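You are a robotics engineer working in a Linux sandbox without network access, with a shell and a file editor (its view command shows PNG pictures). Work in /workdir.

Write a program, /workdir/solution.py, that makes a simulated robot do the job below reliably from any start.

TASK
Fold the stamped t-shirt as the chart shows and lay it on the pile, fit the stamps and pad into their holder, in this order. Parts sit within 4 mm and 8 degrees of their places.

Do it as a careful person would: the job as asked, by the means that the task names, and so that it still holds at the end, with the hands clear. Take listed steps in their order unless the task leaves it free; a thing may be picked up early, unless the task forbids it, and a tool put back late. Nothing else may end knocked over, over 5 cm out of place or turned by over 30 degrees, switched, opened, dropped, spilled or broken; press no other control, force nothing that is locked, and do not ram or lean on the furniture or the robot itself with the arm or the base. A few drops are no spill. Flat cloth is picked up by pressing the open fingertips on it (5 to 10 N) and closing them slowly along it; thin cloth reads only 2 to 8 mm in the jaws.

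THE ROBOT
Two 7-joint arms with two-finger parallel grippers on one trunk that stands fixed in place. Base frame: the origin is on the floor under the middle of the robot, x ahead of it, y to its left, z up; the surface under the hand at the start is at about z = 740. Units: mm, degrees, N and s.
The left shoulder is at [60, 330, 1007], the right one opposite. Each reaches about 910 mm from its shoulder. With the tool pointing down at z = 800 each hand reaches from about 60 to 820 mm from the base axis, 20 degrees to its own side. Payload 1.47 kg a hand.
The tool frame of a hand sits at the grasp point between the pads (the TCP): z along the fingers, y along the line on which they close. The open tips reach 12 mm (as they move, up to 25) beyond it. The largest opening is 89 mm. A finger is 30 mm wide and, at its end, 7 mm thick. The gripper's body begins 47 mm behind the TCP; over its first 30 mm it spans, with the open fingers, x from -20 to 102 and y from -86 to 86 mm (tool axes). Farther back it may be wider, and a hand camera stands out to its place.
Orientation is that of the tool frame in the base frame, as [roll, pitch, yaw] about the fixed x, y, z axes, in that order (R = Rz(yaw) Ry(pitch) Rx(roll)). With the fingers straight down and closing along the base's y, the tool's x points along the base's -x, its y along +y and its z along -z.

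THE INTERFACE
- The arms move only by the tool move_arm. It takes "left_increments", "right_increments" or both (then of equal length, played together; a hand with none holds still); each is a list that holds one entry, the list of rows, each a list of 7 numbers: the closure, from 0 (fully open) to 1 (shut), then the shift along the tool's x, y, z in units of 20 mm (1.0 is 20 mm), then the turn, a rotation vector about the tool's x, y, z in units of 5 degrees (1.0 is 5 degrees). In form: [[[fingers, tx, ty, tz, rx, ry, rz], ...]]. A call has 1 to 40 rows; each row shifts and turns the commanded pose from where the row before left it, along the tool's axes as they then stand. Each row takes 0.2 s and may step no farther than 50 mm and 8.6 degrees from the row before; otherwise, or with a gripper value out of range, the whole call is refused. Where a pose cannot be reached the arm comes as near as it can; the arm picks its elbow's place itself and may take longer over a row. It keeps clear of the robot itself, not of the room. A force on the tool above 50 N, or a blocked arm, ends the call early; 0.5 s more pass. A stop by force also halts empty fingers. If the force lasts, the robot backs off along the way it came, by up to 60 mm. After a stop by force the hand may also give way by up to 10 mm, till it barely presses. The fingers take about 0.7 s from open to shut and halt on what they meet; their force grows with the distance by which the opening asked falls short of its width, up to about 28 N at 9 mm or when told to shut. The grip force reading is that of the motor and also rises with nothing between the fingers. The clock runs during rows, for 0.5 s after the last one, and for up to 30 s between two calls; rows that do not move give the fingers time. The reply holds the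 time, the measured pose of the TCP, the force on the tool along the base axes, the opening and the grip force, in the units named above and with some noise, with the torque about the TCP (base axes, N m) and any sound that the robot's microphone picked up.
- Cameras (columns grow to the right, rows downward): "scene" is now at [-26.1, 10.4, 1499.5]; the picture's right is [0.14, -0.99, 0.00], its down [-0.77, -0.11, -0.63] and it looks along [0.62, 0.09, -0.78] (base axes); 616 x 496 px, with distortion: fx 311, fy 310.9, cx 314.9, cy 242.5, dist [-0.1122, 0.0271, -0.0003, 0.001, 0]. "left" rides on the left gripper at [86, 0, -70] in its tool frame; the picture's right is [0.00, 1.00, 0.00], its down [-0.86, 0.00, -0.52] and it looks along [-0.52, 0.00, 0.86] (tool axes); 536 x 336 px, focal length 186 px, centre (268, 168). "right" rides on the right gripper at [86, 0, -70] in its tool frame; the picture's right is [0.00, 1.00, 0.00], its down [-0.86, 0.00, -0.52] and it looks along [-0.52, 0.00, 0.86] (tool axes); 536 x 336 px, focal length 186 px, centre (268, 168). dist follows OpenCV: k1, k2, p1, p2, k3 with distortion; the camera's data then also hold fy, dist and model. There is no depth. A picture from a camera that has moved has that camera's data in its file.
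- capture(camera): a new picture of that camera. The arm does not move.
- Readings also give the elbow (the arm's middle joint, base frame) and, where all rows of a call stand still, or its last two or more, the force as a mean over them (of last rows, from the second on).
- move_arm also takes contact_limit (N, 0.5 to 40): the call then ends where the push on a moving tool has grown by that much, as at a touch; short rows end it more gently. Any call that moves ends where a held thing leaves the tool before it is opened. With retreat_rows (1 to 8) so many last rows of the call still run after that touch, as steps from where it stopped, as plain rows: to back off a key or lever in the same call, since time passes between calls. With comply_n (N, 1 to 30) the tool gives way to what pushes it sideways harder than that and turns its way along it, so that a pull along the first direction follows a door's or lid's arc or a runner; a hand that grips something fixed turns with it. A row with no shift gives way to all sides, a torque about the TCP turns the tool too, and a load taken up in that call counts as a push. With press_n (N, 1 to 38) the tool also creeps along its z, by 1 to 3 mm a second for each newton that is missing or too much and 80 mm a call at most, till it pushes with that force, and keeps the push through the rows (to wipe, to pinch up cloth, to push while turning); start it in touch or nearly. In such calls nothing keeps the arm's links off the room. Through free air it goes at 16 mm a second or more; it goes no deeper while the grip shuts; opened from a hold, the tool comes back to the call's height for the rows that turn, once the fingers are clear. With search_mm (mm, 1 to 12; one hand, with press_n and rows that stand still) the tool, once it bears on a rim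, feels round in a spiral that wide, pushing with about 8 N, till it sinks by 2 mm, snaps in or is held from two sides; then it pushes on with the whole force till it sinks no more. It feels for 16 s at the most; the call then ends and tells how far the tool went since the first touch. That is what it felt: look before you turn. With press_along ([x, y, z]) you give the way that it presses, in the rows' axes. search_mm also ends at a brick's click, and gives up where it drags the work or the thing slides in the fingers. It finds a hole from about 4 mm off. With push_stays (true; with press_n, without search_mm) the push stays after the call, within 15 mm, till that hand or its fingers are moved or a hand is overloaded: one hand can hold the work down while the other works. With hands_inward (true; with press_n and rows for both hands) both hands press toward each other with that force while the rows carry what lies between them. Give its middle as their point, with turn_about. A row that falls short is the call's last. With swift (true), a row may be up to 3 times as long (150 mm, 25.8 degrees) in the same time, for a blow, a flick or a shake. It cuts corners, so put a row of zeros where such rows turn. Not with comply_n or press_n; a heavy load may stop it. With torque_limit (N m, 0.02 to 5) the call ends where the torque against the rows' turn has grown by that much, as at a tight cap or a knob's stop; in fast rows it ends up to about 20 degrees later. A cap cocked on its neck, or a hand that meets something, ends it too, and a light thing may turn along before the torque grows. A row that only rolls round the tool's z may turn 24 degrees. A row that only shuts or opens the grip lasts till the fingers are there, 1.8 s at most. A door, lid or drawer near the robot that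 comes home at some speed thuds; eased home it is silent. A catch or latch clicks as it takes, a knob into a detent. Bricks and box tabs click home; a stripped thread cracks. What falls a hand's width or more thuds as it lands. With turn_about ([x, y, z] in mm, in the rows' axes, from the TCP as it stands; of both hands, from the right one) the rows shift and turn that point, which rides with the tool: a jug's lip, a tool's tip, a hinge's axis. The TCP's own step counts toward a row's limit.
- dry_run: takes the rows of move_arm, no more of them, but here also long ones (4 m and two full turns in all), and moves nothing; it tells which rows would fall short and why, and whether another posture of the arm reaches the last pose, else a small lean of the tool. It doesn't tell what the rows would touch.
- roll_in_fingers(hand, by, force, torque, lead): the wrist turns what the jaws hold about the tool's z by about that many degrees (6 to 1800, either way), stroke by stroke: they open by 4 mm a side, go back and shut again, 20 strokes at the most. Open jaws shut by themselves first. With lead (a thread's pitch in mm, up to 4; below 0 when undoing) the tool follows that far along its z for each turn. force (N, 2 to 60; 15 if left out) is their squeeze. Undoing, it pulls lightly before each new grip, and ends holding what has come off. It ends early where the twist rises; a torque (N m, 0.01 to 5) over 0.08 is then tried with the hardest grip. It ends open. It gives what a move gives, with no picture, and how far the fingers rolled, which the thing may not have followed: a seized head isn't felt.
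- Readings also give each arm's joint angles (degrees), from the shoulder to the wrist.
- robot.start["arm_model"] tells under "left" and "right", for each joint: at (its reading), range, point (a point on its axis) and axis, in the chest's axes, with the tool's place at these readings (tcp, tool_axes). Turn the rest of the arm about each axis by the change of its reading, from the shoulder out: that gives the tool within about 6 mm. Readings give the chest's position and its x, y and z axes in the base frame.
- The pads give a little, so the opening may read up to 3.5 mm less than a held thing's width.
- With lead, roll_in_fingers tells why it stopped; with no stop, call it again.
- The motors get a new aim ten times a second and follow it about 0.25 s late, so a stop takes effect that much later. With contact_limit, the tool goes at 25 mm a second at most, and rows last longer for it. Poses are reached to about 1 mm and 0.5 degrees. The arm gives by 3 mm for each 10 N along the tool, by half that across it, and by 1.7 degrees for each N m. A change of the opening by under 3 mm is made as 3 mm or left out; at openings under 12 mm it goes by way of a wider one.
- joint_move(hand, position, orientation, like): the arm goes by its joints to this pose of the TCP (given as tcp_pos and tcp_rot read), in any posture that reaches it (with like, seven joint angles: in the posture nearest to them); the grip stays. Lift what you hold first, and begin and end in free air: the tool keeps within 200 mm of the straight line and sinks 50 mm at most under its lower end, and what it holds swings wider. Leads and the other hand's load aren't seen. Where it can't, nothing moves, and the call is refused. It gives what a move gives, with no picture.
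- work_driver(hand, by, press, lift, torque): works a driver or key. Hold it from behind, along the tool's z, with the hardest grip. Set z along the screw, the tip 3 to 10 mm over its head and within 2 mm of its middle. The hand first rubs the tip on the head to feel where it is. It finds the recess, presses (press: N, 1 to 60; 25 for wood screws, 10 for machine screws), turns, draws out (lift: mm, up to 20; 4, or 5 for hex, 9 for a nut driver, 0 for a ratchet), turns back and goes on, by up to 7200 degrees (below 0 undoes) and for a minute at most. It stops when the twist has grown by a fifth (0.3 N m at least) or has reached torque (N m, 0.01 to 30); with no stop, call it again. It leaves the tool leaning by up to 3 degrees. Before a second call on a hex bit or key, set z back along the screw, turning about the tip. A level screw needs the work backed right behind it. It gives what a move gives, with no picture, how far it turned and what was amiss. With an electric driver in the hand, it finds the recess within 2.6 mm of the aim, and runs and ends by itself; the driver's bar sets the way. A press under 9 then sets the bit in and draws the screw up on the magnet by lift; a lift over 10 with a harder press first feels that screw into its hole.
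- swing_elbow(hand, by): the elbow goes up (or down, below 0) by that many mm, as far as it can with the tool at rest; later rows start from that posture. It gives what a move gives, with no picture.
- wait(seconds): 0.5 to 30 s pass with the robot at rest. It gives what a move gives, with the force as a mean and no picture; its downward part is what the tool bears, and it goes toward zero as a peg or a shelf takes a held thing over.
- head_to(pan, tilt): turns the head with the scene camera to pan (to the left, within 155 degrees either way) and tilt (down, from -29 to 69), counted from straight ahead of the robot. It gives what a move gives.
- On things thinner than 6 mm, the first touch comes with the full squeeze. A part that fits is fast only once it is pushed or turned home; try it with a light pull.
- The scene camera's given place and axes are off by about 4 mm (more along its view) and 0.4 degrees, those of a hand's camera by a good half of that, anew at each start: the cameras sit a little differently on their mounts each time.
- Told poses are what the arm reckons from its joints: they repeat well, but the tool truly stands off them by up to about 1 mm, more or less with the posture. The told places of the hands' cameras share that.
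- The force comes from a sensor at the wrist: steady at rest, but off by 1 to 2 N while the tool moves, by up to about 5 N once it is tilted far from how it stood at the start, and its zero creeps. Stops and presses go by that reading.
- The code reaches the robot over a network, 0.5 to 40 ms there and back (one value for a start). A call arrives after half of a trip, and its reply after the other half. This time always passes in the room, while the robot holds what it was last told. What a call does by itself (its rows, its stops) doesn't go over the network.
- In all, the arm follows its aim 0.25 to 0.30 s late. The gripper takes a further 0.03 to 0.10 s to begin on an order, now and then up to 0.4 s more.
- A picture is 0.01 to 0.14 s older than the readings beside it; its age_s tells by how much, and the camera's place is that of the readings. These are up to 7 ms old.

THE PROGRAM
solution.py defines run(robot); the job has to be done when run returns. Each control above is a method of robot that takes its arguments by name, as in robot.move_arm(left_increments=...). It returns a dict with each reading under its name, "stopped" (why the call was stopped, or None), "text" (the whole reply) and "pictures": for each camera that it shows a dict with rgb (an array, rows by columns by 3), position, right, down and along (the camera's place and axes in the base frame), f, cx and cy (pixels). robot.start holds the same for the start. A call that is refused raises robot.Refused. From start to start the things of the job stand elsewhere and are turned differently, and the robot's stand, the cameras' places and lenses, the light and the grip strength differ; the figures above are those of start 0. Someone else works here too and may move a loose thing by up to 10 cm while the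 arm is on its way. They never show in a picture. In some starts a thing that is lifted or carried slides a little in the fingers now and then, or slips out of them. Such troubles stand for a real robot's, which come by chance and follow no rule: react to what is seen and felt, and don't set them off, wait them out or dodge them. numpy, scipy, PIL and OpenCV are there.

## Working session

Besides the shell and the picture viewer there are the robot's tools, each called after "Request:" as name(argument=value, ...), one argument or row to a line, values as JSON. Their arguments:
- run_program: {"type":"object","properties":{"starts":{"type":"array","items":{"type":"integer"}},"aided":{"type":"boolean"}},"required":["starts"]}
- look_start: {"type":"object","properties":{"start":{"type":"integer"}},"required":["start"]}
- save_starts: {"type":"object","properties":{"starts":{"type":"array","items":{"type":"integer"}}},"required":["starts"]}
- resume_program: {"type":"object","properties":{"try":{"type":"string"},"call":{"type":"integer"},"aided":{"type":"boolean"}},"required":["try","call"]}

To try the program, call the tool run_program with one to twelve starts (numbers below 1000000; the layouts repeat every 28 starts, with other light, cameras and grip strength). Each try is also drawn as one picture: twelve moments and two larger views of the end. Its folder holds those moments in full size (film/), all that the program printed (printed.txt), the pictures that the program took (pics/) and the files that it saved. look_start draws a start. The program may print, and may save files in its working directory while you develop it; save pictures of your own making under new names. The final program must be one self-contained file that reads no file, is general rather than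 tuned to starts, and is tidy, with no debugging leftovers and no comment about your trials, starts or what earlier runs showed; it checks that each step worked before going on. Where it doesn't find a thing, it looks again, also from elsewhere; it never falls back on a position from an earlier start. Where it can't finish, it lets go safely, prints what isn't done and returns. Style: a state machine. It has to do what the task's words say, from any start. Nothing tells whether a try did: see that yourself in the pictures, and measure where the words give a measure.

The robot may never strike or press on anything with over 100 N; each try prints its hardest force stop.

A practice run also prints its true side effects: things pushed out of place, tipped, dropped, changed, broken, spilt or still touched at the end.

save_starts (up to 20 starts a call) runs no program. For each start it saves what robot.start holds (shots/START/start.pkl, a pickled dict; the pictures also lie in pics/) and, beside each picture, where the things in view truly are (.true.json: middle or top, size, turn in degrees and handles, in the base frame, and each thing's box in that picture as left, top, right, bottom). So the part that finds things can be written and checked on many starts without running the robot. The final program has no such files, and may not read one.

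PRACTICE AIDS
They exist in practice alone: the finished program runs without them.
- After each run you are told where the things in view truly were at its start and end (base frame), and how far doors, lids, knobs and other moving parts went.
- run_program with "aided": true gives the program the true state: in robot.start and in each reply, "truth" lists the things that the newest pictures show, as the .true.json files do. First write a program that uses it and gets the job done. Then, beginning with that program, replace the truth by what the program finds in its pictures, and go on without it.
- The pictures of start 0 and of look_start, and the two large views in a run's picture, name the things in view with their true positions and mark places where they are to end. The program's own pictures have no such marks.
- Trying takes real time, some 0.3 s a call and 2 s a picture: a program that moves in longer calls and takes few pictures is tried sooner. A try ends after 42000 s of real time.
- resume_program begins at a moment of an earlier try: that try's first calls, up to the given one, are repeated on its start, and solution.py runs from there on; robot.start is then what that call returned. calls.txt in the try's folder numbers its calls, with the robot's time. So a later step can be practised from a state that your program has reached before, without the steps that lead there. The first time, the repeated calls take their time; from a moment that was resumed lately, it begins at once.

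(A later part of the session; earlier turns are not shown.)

```bash
cd /workdir && cat dev/log.py dev/x2.py; cat tmp/lg.sh; cat tmp/p.py; cat tmp/raw.py; ls runs/022_start414 | head -30
```

```text
import sys, time, json, pickle, traceback, copy, base64, zlib
T0 = time.time()
def LOG(*a):
    with open('log.txt', 'a') as f: print(*a, file=f)
def r0(x): return np.round(np.asarray(x, float)).astype(int).tolist()
class Spy:
    def __init__(s, robot): s.r = robot; s.start = robot.start; s.Refused = robot.Refused; s.n = 0; s.t = robot.start['t']; s.keep(robot.start)
    def keep(s, r):
        if r.get('truth'):
            with open('truth.jsonl', 'a') as f: f.write(json.dumps({'n': s.n, 'things': r['truth']}) + '\n')
    def __getattr__(s, k):
        def call(**kw):
            s.n += 1; f = sys._getframe(1); who = []
            while f and len(who) < 4:
                if f.f_code.co_name not in ('call', 'follow', 'move', 'run', '<module>', 'look', 'wrapped') and f.f_globals is globals(): who.append(f.f_code.co_name)
                f = f.f_back
            who = '<'.join(who)
            try: r = getattr(s.r, k)(**kw)
            except s.Refused as e:
                LOG(s.n, who, k, 'REFUSED', e); raise
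            if k == 'dry_run':
                LOG(s.n, who, 'DRY', r['text'][:300].replace('\n', ' ')); return r
            s.keep(r)
            if k == 'capture':
                t = [x for x in r.get('truth') or [] if 'own_corners' in x]
                LOG(s.n, who, 'PIC', kw['camera'], *([r0(t[0]['own_corners']), 'neck', r0(t[0]['neck']), 'top', t[0]['top_z']] if t and 'neck' in t[0] else []))
            else:
                s.t = r['t']; hands = [h for h in HANDS if h + '_increments' in kw or kw.get('hand') == h]
                LOG(s.n, who, k if k != 'move_arm' else len(kw[hands[0] + '_increments'][0]), f"t{r['t']:.0f} R{time.time() - T0:.0f}",
                    *[f"{h[0]}{r0(r[h + '_tcp_pos'])} j{r0(r[h + '_joint angles'])[2::2]} o{r[h + '_opening']} F{r0(r[h + '_contact_force'])}" for h in hands], 'STOP ' + str(r['stopped'])[:90] if r['stopped'] else '')
                if 'short' in r['text'] or 'reach' in r['text'] or 'near as' in r['text']: LOG('  ..', [l[:300] for l in r['text'].split('\n') if 'short' in l or 'reach' in l or 'near as' in l])
            return r
        return call
def snapshot(job):
    sights = [(z, w, [((v.camera, {k: x for k, x in v.picture.items() if k != 'rgb'}), p) for v, p in vs]) for z, w, vs in job.eyes.sightings]
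    item = lambda i: i and (i.shape.name, i.frame.origin, i.frame.angle, i.foot)
    fr = lambda f: f and (f.origin, f.angle)
    sc = job.scene; t = sc.table
    return dict(mounts=job.eyes.mounts, colours=job.eyes.colours, sights=sights, trued=job.eyes.trued,
                table=t and (t.front, t.left, t.right, fr(t.chart), t.chart_width, np.packbits(t.spare)), lane=sc.lane, heap=sc.heap,
                holder=item(sc.holder), pile=item(sc.pile), parts=[item(i) for i in sc.parts.values()], fitted=[s.name for s in sc.fitted],
                homes=[item(i) for i in sc.homes.values()], hem=fr(job.folder.hem), packet=fr(job.folder.packet), cover=sc.cover,
                asked=job.arms.asked, resting=job.arms.resting, job={k: v for k, v in vars(job).items() if isinstance(v, (bool, int, float, list))})
def restore(job, d):
    shapes = {s.name: s for s in (*PARTS, HOLDER, PILE)}
    item = lambda i: i and Item(shapes[i[0]], Frame(i[1], i[2]), i[3])
    fr = lambda f: f and Frame(*f)
    e, sc = job.eyes, job.scene; e.mounts, e.colours, e.trued = d['mounts'], d['colours'], d['trued']
    e.sightings = [(z, w, [(View(c, p, e.mounts[c]), px) for (c, p), px in vs]) for z, w, vs in d['sights']]
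    t = d['table']; sc.table = Table(t[0], t[1], t[2], fr(t[3]), t[4], np.unpackbits(t[5])[:ROOM.shape[0] * ROOM.shape[1]].reshape(ROOM.shape) > 0)
    sc.lane, sc.heap, sc.holder, sc.pile = d['lane'], d['heap'], item(d['holder']), item(d['pile'])
    sc.parts = {i.shape: i for i in map(item, d['parts'])}; sc.fitted = {shapes[n] for n in d['fitted']}; sc.homes = {i.shape: i for i in map(item, d['homes'])}
    job.folder.hem, job.folder.packet, sc.cover = fr(d['hem']), fr(d['packet']), d.get('cover')
    vars(job).update(d['job']); job.arms.asked = d['asked']; job.arms.resting = d['resting']; job.arms.clearance = sc.table.chart_gap
def watched(job, spy):
    def wrapper(state, step):
        def wrapped():
            LOG('==', state.name, 'call', spy.n, 't', round(spy.t)); pickle.dump((state.name, snapshot(job)), open(f'state_{spy.n}.pkl', 'wb'))
            if state.name in STOP or time.time() - T0 > CAP or job.visits[state] > MOST.get(state.name, 99): finish(job); raise Enough
            try: return step()
            except Trouble as e:
                LOG('!! TROUBLE', e); raise
        return wrapped
    for state in LIMITS: setattr(job, state.name.lower(), wrapper(state, getattr(job, state.name.lower())))
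def traced(cls, name, show):
    f = getattr(cls, name)
    def wrapped(*a, **k):
        r = f(*a, **k)
        try: LOG('  ..', name, show(r, *a))
        except Exception as e: LOG('  ..', name, 'log error', e)
        return r
    setattr(cls, name, wrapped)
FR = lambda f: f and f'({f.origin[0]:.1f},{f.origin[1]:.1f},{f.angle:.1f})'
IT = lambda i: i and i.shape.name.split()[0] + FR(i.frame)
traced(Carrier, 'sight', lambda r, *a: IT(r))
traced(Carrier, 'plan', lambda r, s, i, g, p: r and (IT(i), IT(r[1]), r[0].hand, r[0].closing, r[0].lean))
traced(Scene, 'name_part', lambda r, *a: IT(r))
traced(Carrier, 'lower', lambda r, *a: round(r, 1))
traced(Scene, 'sight_pile', lambda r, *a: IT(r))
traced(Scene, 'survey', lambda r, s: (r0([s.table.front, s.table.left, s.table.room_for_shirt(s.lane) - s.table.front, s.lane]), IT(s.holder), IT(s.pile), [IT(i) for i in s.parts.values()]))
traced(Cloth, 'hem', lambda r, *a: FR(r))
traced(Cloth, 'packet', lambda r, *a: (FR(r[0]), r0(r[1])))
traced(Cloth, 'tips', lambda r, *a: [(r0(t.point), round(bearing(t.way)), round(float(t.bulk), 2)) for t in r])
traced(Cloth, 'centred', lambda r, *a: FR(r))
traced(Slider, 'shove', lambda r, s, p, f: ([(x.hand, x.side, x.flip, x.lean) for x in p.values()], FR(f[0]), FR(f[-1])))
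traced(Carrier, 'feel_seat', lambda r, s, i: (i.shape.name, bool(r), round(s.scene.parts[i.shape].foot, 1)))
RESUME = None; STOP = (); CAP = 7000; MOST = {}
class Enough(Exception): pass
def finish(job): pass
def prepare(job): pass
def run(robot):
    spy = Spy(robot)
    if RESUME:
        name, d = pickle.loads(zlib.decompress(base64.b64decode(RESUME[min(RESUME, key=lambda t: abs(t - robot.start['t']))])))
        spy.start = dict(robot.start); spy.start.update(robot.wait(seconds=0.5)); spy.start['pictures'] = {}; spy.n = 1
    job = Job(spy); prepare(job); watched(job, spy)
    try:
        if RESUME: restore(job, d); job.run(State[name])
        else: job.run()
    except Enough: pass
    except Exception:
        LOG(traceback.format_exc()); print(traceback.format_exc()[-500:])
    LOG('== END t', spy.t, 'real', round(time.time() - T0))

CAP = 8000; MOST = {'FLATTEN': 5, 'OPEN_OUT': 2, 'FOLD_SIDES': 5, 'FOLD_HEM': 2, 'STACK': 2, 'RETURN_PILE': 9, 'FIT': 14, 'CLEAR': 12}
def finish(job):
    job.scene.overview(job.scene.lane - 100)
#!/bin/bash
# lg.sh run start fromcall tocall : compact log
awk -v a=$3 -v b=$4 '{ if ($1 ~ /^[0-9]+$/) n=$1; if (n>=a && n<=b) print }' /workdir/runs/$1_start$2/log.txt | sed -E 's/(PIC [a-z]*) \[.*/\1/; s/ R[0-9]+//; s/stopped in row/row/; s/the force on the tool changed.*/touch/; s/; the comm.*//; s/<[a-z_]*<[a-z_]* / /' | cut -c1-${5:-170}
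# p.py run half cell cols  start:call[:x,y] ...  -> rectified views about the shirt
import sys; sys.path.insert(0,'/workdir/dev')
from lib import *
run=sys.argv[1]; half=float(sys.argv[2]); cell=float(sys.argv[3]); cols=int(sys.argv[4]); cs=[]
for a in sys.argv[5:]:
    f=a.split(':'); s=f[0]; r=run
    if '/' in s: r,s=s.split('/')
    n=int(f[1]) if f[1].isdigit() else calls(r,s,f[1].split('#')[0]+'.* PIC ')[int(f[1].split('#')[1])]
    v=rview(r,s,n); T=truths(r,s); t=T[max(k for k in T if k<=n)]
    c=np.array(list(map(float,f[2].split(',')))) if len(f)>2 else np.array(t['stamped t-shirt']['centre'])
    cv=Canvas(v,S.Grid.around(c[:2],half,cell),c[2] if len(c)>2 else 750); cv.text(f'{s}:{n} {c[:2].round()}',0,(0,0,255)); cs.append(cv)
sheet(cs,cols)
# raw.py run start cols scale crop(x0,y0,x1,y1|-) pattern : raw pictures of calls that match
import sys; sys.path.insert(0,'/workdir/dev')
from lib import *
run,s,cols,k,crop=sys.argv[1:6]; ims=[]
for pat in sys.argv[6:]:
  for n in (calls(run,s,pat) if not pat.isdigit() else [int(pat)]):
    im=cv2.imread(rfile(run,s,n))
    if crop!='-': a=list(map(int,crop.split(','))); im=im[a[1]:a[3],a[0]:a[2]]
    im=cv2.resize(im,None,fx=float(k),fy=float(k),interpolation=cv2.INTER_CUBIC); im=np.uint8(np.clip(im*(235/np.percentile(im,99.5)),0,255)); cv2.putText(im,str(n),(3,14),0,0.5,(0,0,255),1); ims.append(im)
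sheet(ims,int(cols))
calls.txt
film
film.png
log.txt
pics
printed.txt
solution.py
state_0.pkl
state_103.pkl
state_105.pkl
state_121.pkl
state_123.pkl
state_32.pkl
state_44.pkl
state_56.pkl
state_73.pkl
state_86.pkl
truth.jsonl
```

```bash
cd /workdir && cut -c1-170 runs/022_start414/log.txt | grep -v "dry\|joint" | tail -75
```

```text
  .. sight hexagon(403.2,248.4,-5.3)
== CLEAR call 73 t 115
  .. plan ('oblong(385.9,169.2,-22.0)', 'oblong(420.0,344.0,-22.0)', 'left', 0.0, 0)
74 travel<rest<approach<carry 18 t120 R343 r[169, -730, 902] j[-20, -3, 122] o88.8 F[0, 0, 0] 
75 travel<approach<carry<carry_to_any 12 t123 R350 l[367, 126, 835] j[42, 9, 94] o46.4 F[0, 0, 0] 
76 sight<approach<carry<carry_to_any PIC left [[578, -204, 741], [549, -143, 741], [531, -105, 745], [620, -275, 741]] neck [571, -81, 741] top 813.0
  .. sight oblong(385.4,169.7,-21.9)
77 carry<carry_to_any<set_aside<clear 4 t126 R357 l[386, 171, 797] j[39, 2, 93] o46.4 F[0, 0, 0] 
78 carry<carry_to_any<set_aside<clear 1 t127 R360 l[385, 170, 775] j[38, -6, 99] o46.4 F[0, 0, -1] 
79 grip<carry<carry_to_any<set_aside 1 t128 R363 l[385, 170, 775] j[38, -6, 99] o28.0 F[0, 0, 0] 
80 skim<carry<carry_to_any<set_aside 10 t130 R372 l[421, 344, 784] j[22, -1, 66] o28.0 F[0, 0, -1] 
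81 lower<carry<carry_to_any<set_aside 2 t132 R376 l[420, 345, 784] j[22, -1, 66] o28.0 F[0, 0, -1] 
82 lower<carry<carry_to_any<set_aside 4 t133 R381 l[420, 344, 775] j[22, -3, 68] o28.0 F[-2, 0, 4] STOP stopped in row 4 (left hand): the force on the tool changed by as 
  .. lower -0.3
83 grip<carry<carry_to_any<set_aside 1 t134 R385 l[420, 344, 775] j[22, -3, 68] o36.0 F[0, 0, 0] 
84 lift_off<carry<carry_to_any<set_aside 3 t135 R388 l[419, 344, 810] j[22, 3, 64] o36.0 F[0, 0, -1] 
85 carry<carry_to_any<set_aside<clear 2 t136 R391 l[403, 302, 835] j[25, 8, 67] o88.8 F[0, 0, 0] 
86 sight<carry<carry_to_any<set_aside PIC left [[578, -204, 741], [549, -143, 741], [531, -105, 745], [620, -275, 741]] neck [571, -81, 741] top 813.0
  .. sight oblong(419.0,343.4,-22.3)
== CLEAR call 86 t 136
== OPEN_OUT call 86 t 136
87 travel<rest<overview<pinch_sleeve 9 t139 R399 l[170, 731, 902] j[-16, -2, 74] o88.8 F[0, 0, 0] 
88 look_toward<overview<pinch_sleeve<open_out PIC scene [[578, -204, 741], [549, -143, 741], [531, -105, 745], [620, -275, 741]] neck [571, -81, 741] top 813.0
  .. tips [([515, -58], 115, 0.28), ([652, -278], -25, 0.35), ([438, -148], 157, 0.35), ([555, -298], -101, 0.41)]
89 travel<close_view<look_closely<pinch_sleeve 12 t143 R409 r[632, -252, 947] j[19, -8, 97] o88.8 F[0, 0, 0] 
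90 close_view<look_closely<pinch_sleeve<open_out PIC right [[578, -204, 741], [549, -143, 741], [531, -105, 745], [620, -275, 741]] neck [571, -81, 741] top 813.0
  .. tips [([648, -300], -41, 0.28), ([572, -304], -100, 0.41)]
91 travel<pinch<pinch_sleeve<open_out 16 t146 R420 r[632, -285, 837] j[54, -39, -135] o44.8 F[0, 0, 0] 
92 pinch<pinch_sleeve<open_out<open_out 2 t147 R435 r[633, -285, 777] j[50, -45, -132] o45.1 F[0, 0, 0] 
93 pinch<pinch_sleeve<open_out<open_out 10 t156 R804 r[633, -285, 768] j[49, -45, -131] o8.8 F[0, 1, 7] 
94 trail<open_out<open_out 14 t159 R953 r[467, 37, 1228] j[62, -27, -55] o7.7 F[0, -1, -1] 
95 trail<open_out<open_out 11 t162 R1078 r[470, -238, 1013] j[47, 13, -89] o7.7 F[1, 0, 0] 
96 look_toward<trail<open_out<open_out PIC scene [[456, -231, 742], [376, 23, 742], [498, 37, 741], [469, -226, 987]] neck [514, -190, 769] top 1013.0
  .. tips [([745, -336], -32, 0.14), ([698, -344], -88, 0.28), ([372, 32], 145, 0.29), ([530, 52], 64, 0.34)]
97 travel<pinch<open_out<open_out 16 t166 R1252 l[524, 39, 834] j[37, -22, -43] o45.1 F[0, 0, -1] 
98 pinch<open_out<open_out 2 t167 R1299 l[524, 41, 773] j[34, -28, -39] o45.1 F[0, 0, 0] 
99 pinch<open_out<open_out 10 t175 R1684 l[526, 39, 768] j[34, -29, -40] o8.0 F[-2, 0, 8] 
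100 open_out<open_out 3 t176 R1729 l[526, 40, 892] j[41, -18, -46] o5.1 F[0, 0, -1] r[471, -238, 1043] j[47, 14, -89] o7.7 F[0, 0, 0] 
101 abreast<open_out<open_out 16 t180 R1903 l[419, 146, 1002] j[38, 12, -73] o5.1 F[0, -1, 0] r[419, -267, 1001] j[42, 20, -98] o7.7 F[0, 0, 0] 
102 abreast<open_out<open_out 9 t183 R2056 l[690, 148, 782] j[28, -26, -61] o5.1 F[0, 0, 0] r[690, -268, 781] j[37, -34, -66] o7.7 F[0, 0, 0] 
103 release<open_out<open_out 7 t185 R2127 l[705, 147, 831] j[28, -24, -63] o29.6 F[0, 0, -1] r[704, -268, 831] j[38, -31, -68] o30.4 F[0, 0, 0] 
== FLATTEN call 103 t 185
104 travel<rest<overview<flatten 14 t189 R2175 l[170, 729, 907] j[-6, -1, -73] o29.6 F[0, 0, 0] r[170, -730, 902] j[13, 1, -85] o30.4 F[0, 0, 0] 
105 look_toward<overview<flatten PIC scene [[425, -228, 742], [413, 80, 750], [679, 153, 741], [687, -256, 756]] neck [600, -71, 742] top 778.0
  .. tips [([720, -286], -55, 0.29), ([422, -221], -142, 0.34), ([675, 159], 119, 0.36), ([415, 76], 139, 0.36), ([722, 149], 39, 0.36)]
  .. hem (563.7,90.6,-88.1)
== OPEN_OUT call 105 t 189
106 look_toward<overview<pinch_sleeve<open_out PIC scene [[425, -228, 742], [413, 80, 750], [679, 153, 741], [687, -256, 756]] neck [600, -71, 742] top 778.0
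  .. tips [([702, -268], -34, 0.28), ([698, 146], 41, 0.33), ([408, -214], -141, 0.35), ([400, 74], 138, 0.36), ([652, 154], 116, 0.36)]
107 travel<close_view<look_closely<pinch_sleeve 12 t192 R2185 r[686, -274, 949] j[44, -27, -72] o88.8 F[0, 0, 0] 
108 close_view<look_closely<pinch_sleeve<open_out PIC right [[425, -228, 742], [413, 80, 750], [679, 153, 741], [687, -256, 756]] neck [600, -71, 742] top 778.0
  .. tips [([692, -281], -73, 0.27), ([706, -147], 45, 0.29)]
109 travel<pinch<pinch_sleeve<open_out 5 t194 R2191 r[686, -260, 837] j[48, -38, -105] o44.8 F[0, 0, 0] 
110 pinch<pinch_sleeve<open_out<open_out 2 t195 R2215 r[686, -260, 777] j[44, -41, -103] o44.8 F[0, 0, 0] 
111 pinch<pinch_sleeve<open_out<open_out 10 t199 R2424 r[689, -258, 768] j[44, -41, -103] o6.4 F[0, 1, 8] 
112 trail<open_out<open_out 14 t202 R2590 r[470, 37, 1229] j[59, -26, -56] o6.1 F[1, -1, -1] 
113 trail<open_out<open_out 11 t206 R2769 r[470, -238, 1015] j[44, 12, -88] o6.1 F[0, 0, 0] 
114 look_toward<trail<open_out<open_out PIC scene [[445, -240, 755], [455, 33, 742], [524, -40, 741], [469, -241, 1006]] neck [452, -145, 813] top 1033.0
  .. tips [([765, -348], -37, 0.1), ([698, -354], -88, 0.25), ([452, 34], 99, 0.34), ([450, -238], -130, 0.42), ([735, -308], 10, 0.42)]
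115 travel<pinch<open_out<open_out 13 t209 R2909 l[452, 21, 837] j[42, -19, -38] o44.8 F[0, 0, 0] 
116 pinch<open_out<open_out 2 t210 R2948 l[454, 22, 773] j[36, -27, -33] o44.8 F[0, 0, 0] 
117 pinch<open_out<open_out 10 t218 R3332 l[456, 21, 767] j[35, -28, -32] o7.7 F[0, 0, 7] 
118 open_out<open_out 3 t219 R3390 l[455, 22, 893] j[45, -13, -43] o3.5 F[0, 0, 0] r[470, -237, 1044] j[44, 12, -88] o6.1 F[0, 0, 0] 
119 abreast<open_out<open_out 16 t224 R3549 l[450, 148, 977] j[36, 6, -70] o3.5 F[0, 0, 0] r[449, -268, 977] j[43, 15, -94] o6.1 F[0, 0, 0] 
120 abreast<open_out<open_out 8 t226 R3644 l[689, 147, 780] j[25, -23, -62] o3.5 F[0, 0, -1] r[689, -270, 779] j[35, -32, -66] o6.1 F[0, 0, 0] 
121 release<open_out<open_out 7 t228 R3701 l[704, 148, 831] j[26, -22, -64] o30.4 F[0, 0, -1] r[704, -270, 830] j[36, -30, -69] o29.6 F[0, 0, 0] 
== FLATTEN call 121 t 228
122 travel<rest<overview<flatten 14 t232 R3716 l[170, 730, 903] j[-9, -1, -74] o30.4 F[0, 0, 0] r[169, -730, 904] j[8, 1, -86] o29.6 F[0, -1, 0] 
123 look_toward<overview<flatten PIC scene [[513, -68, 752], [697, 151, 761], [400, 20, 741], [718, -269, 758]] neck [503, -181, 754] top 772.0
  .. tips [([722, 159], 65, 0.24), ([755, -256], 14, 0.33), ([402, 32], 143, 0.33), ([452, -188], -128, 0.37), ([495, 46], 76, 0.39), ([728, -294], -73, 0.4)]
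  .. hem None
== OPEN_OUT call 123 t 232
124 look_toward<overview<finish head_to t233 R3721 
125 look_toward<overview<finish PIC scene [[513, -68, 752], [697, 151, 761], [400, 20, 741], [718, -269, 758]] neck [503, -181, 754] top 772.0
== END t 232.7 real 3722
```

```bash
cd /workdir && python3 tmp/p.py 022 330 1.5 3 414:96:520,-80,750 414:105:520,-80,745 414:114:520,-80,745 414:123:520,-80,745 414:88:520,-80,765 414:108:620,-200,745
```

```text
(no output)
```

View /workdir/tmp/a.png

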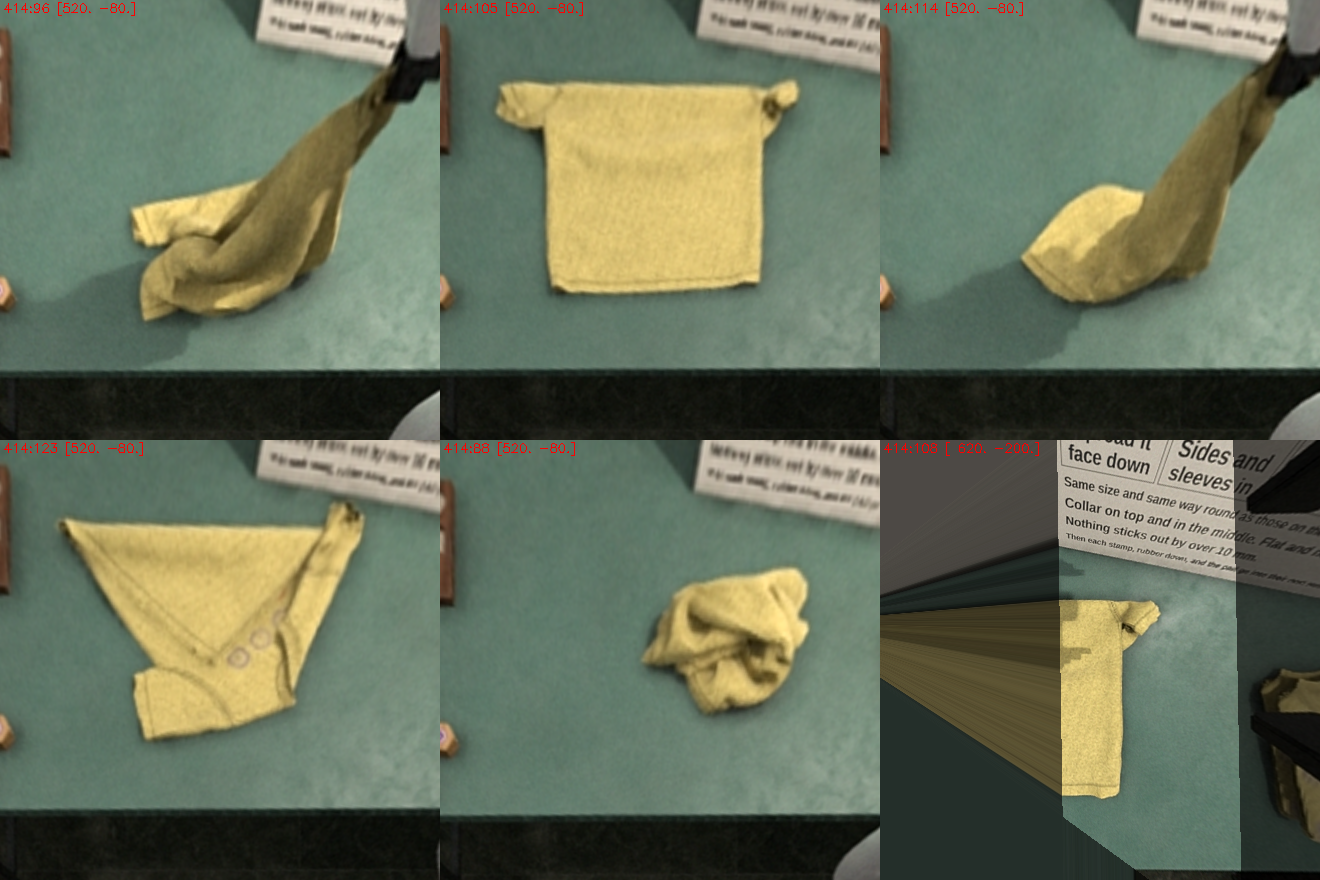

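```bash
cd /workdir && grep -n "== FIT" runs/022_start396/log.txt | head -3; grep "^==\|^!!\|  \.\. " runs/022_start396/log.txt | awk '/== FIT/{f=1} f' | cut -c1-130 | grep -v "lower" | tail -75
```

```text
353:== FIT call 262 t 536
396:== FIT call 295 t 579
469:== FIT call 350 t 642
== FIT call 262 t 536
  .. plan ('ink(596.1,246.0,-11.5)', 'ink(685.8,-152.3,262.1)', 'right', 0.0, -24)
  .. sight ink(595.4,246.4,-11.9)
== FIT call 295 t 579
  .. plan ('round(323.5,392.4,67.0)', 'round(639.1,-261.7,382.3)', 'right', 300.0, -16)
  .. sight round(322.8,391.7,67.0)
  .. sight round(638.7,-262.5,382.3)
== FIT call 350 t 642
  .. plan ('square(675.4,232.1,-1.8)', 'square(646.3,-204.4,351.6)', 'left', 270.0, -24)
  .. sight square(675.7,232.9,-1.8)
== FIT call 367 t 669
  .. plan None
  .. plan ('hexagon(580.7,344.8,67.7)', 'hexagon(580.0,120.0,67.7)', 'left', 180.0, 0)
  .. sight hexagon(580.4,344.6,68.7)
  .. sight hexagon(578.7,120.9,68.2)
== FIT call 383 t 699
  .. plan None
  .. plan ('oblong(756.2,247.2,97.2)', 'oblong(628.0,56.0,97.2)', 'left', 180.0, 0)
  .. sight oblong(755.4,247.5,97.4)
  .. sight oblong(628.3,56.4,97.1)
== FIT call 399 t 725
  .. feel_seat ('round stamp', True, np.float64(748.1))
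== FIT call 406 t 739
  .. plan ('hexagon(578.7,120.9,68.2)', 'hexagon(696.1,-270.3,82.0)', 'right', 0.0, 0)
  .. sight hexagon(578.1,120.2,68.0)
  .. sight hexagon(695.3,-270.6,81.4)
== FIT call 461 t 801
  .. plan ('oblong(628.3,56.4,97.1)', 'oblong(702.3,-213.5,81.9)', 'right', 0.0, 0)
  .. sight oblong(628.2,55.9,97.2)
== FIT call 508 t 854
  .. feel_seat ('hexagon stamp', False, np.float64(754.7))
  .. plan ('hexagon(695.3,-270.6,81.4)', 'hexagon(698.2,-271.5,81.8)', 'right', 0.0, 0)
  .. sight hexagon(695.7,-270.2,81.7)
  .. sight hexagon(699.9,-270.3,82.5)
== FIT call 542 t 894
  .. feel_seat ('hexagon stamp', False, np.float64(755.4))
  .. plan ('hexagon(699.9,-270.3,82.5)', 'hexagon(699.8,-271.7,82.2)', 'right', 0.0, 0)
  .. sight hexagon(697.9,-268.8,82.3)
  .. sight hexagon(701.7,-271.3,81.1)
== FIT call 588 t 945
  .. feel_seat ('hexagon stamp', False, np.float64(755.3))
  .. plan ('hexagon(701.7,-271.3,81.1)', 'hexagon(700.8,-271.2,82.4)', 'right', 0.0, 0)
  .. sight hexagon(698.9,-270.0,82.4)
  .. sight hexagon(701.8,-270.7,82.3)
== FIT call 610 t 972
  .. feel_seat ('hexagon stamp', False, np.float64(755.6))
  .. plan ('hexagon(701.8,-270.7,82.3)', 'hexagon(701.9,-271.6,82.8)', 'right', 0.0, 0)
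  .. sight hexagon(700.5,-271.9,82.0)
  .. sight hexagon(702.3,-272.8,82.3)
== FIT call 632 t 999
  .. feel_seat ('hexagon stamp', False, np.float64(755.1))
  .. plan ('hexagon(702.3,-272.8,82.3)', 'hexagon(702.1,-272.9,82.6)', 'right', 0.0, 0)
  .. sight hexagon(700.4,-271.1,82.8)
  .. sight hexagon(703.6,-273.1,84.2)
== FIT call 654 t 1026
  .. feel_seat ('hexagon stamp', False, np.float64(755.2))
  .. plan ('hexagon(703.6,-273.1,84.2)', 'hexagon(703.2,-272.8,83.0)', 'right', 0.0, 0)
  .. sight hexagon(701.6,-272.1,83.4)
  .. sight hexagon(706.1,-272.9,82.3)
== FIT call 676 t 1055
== END t 1059.3 real 7986
```

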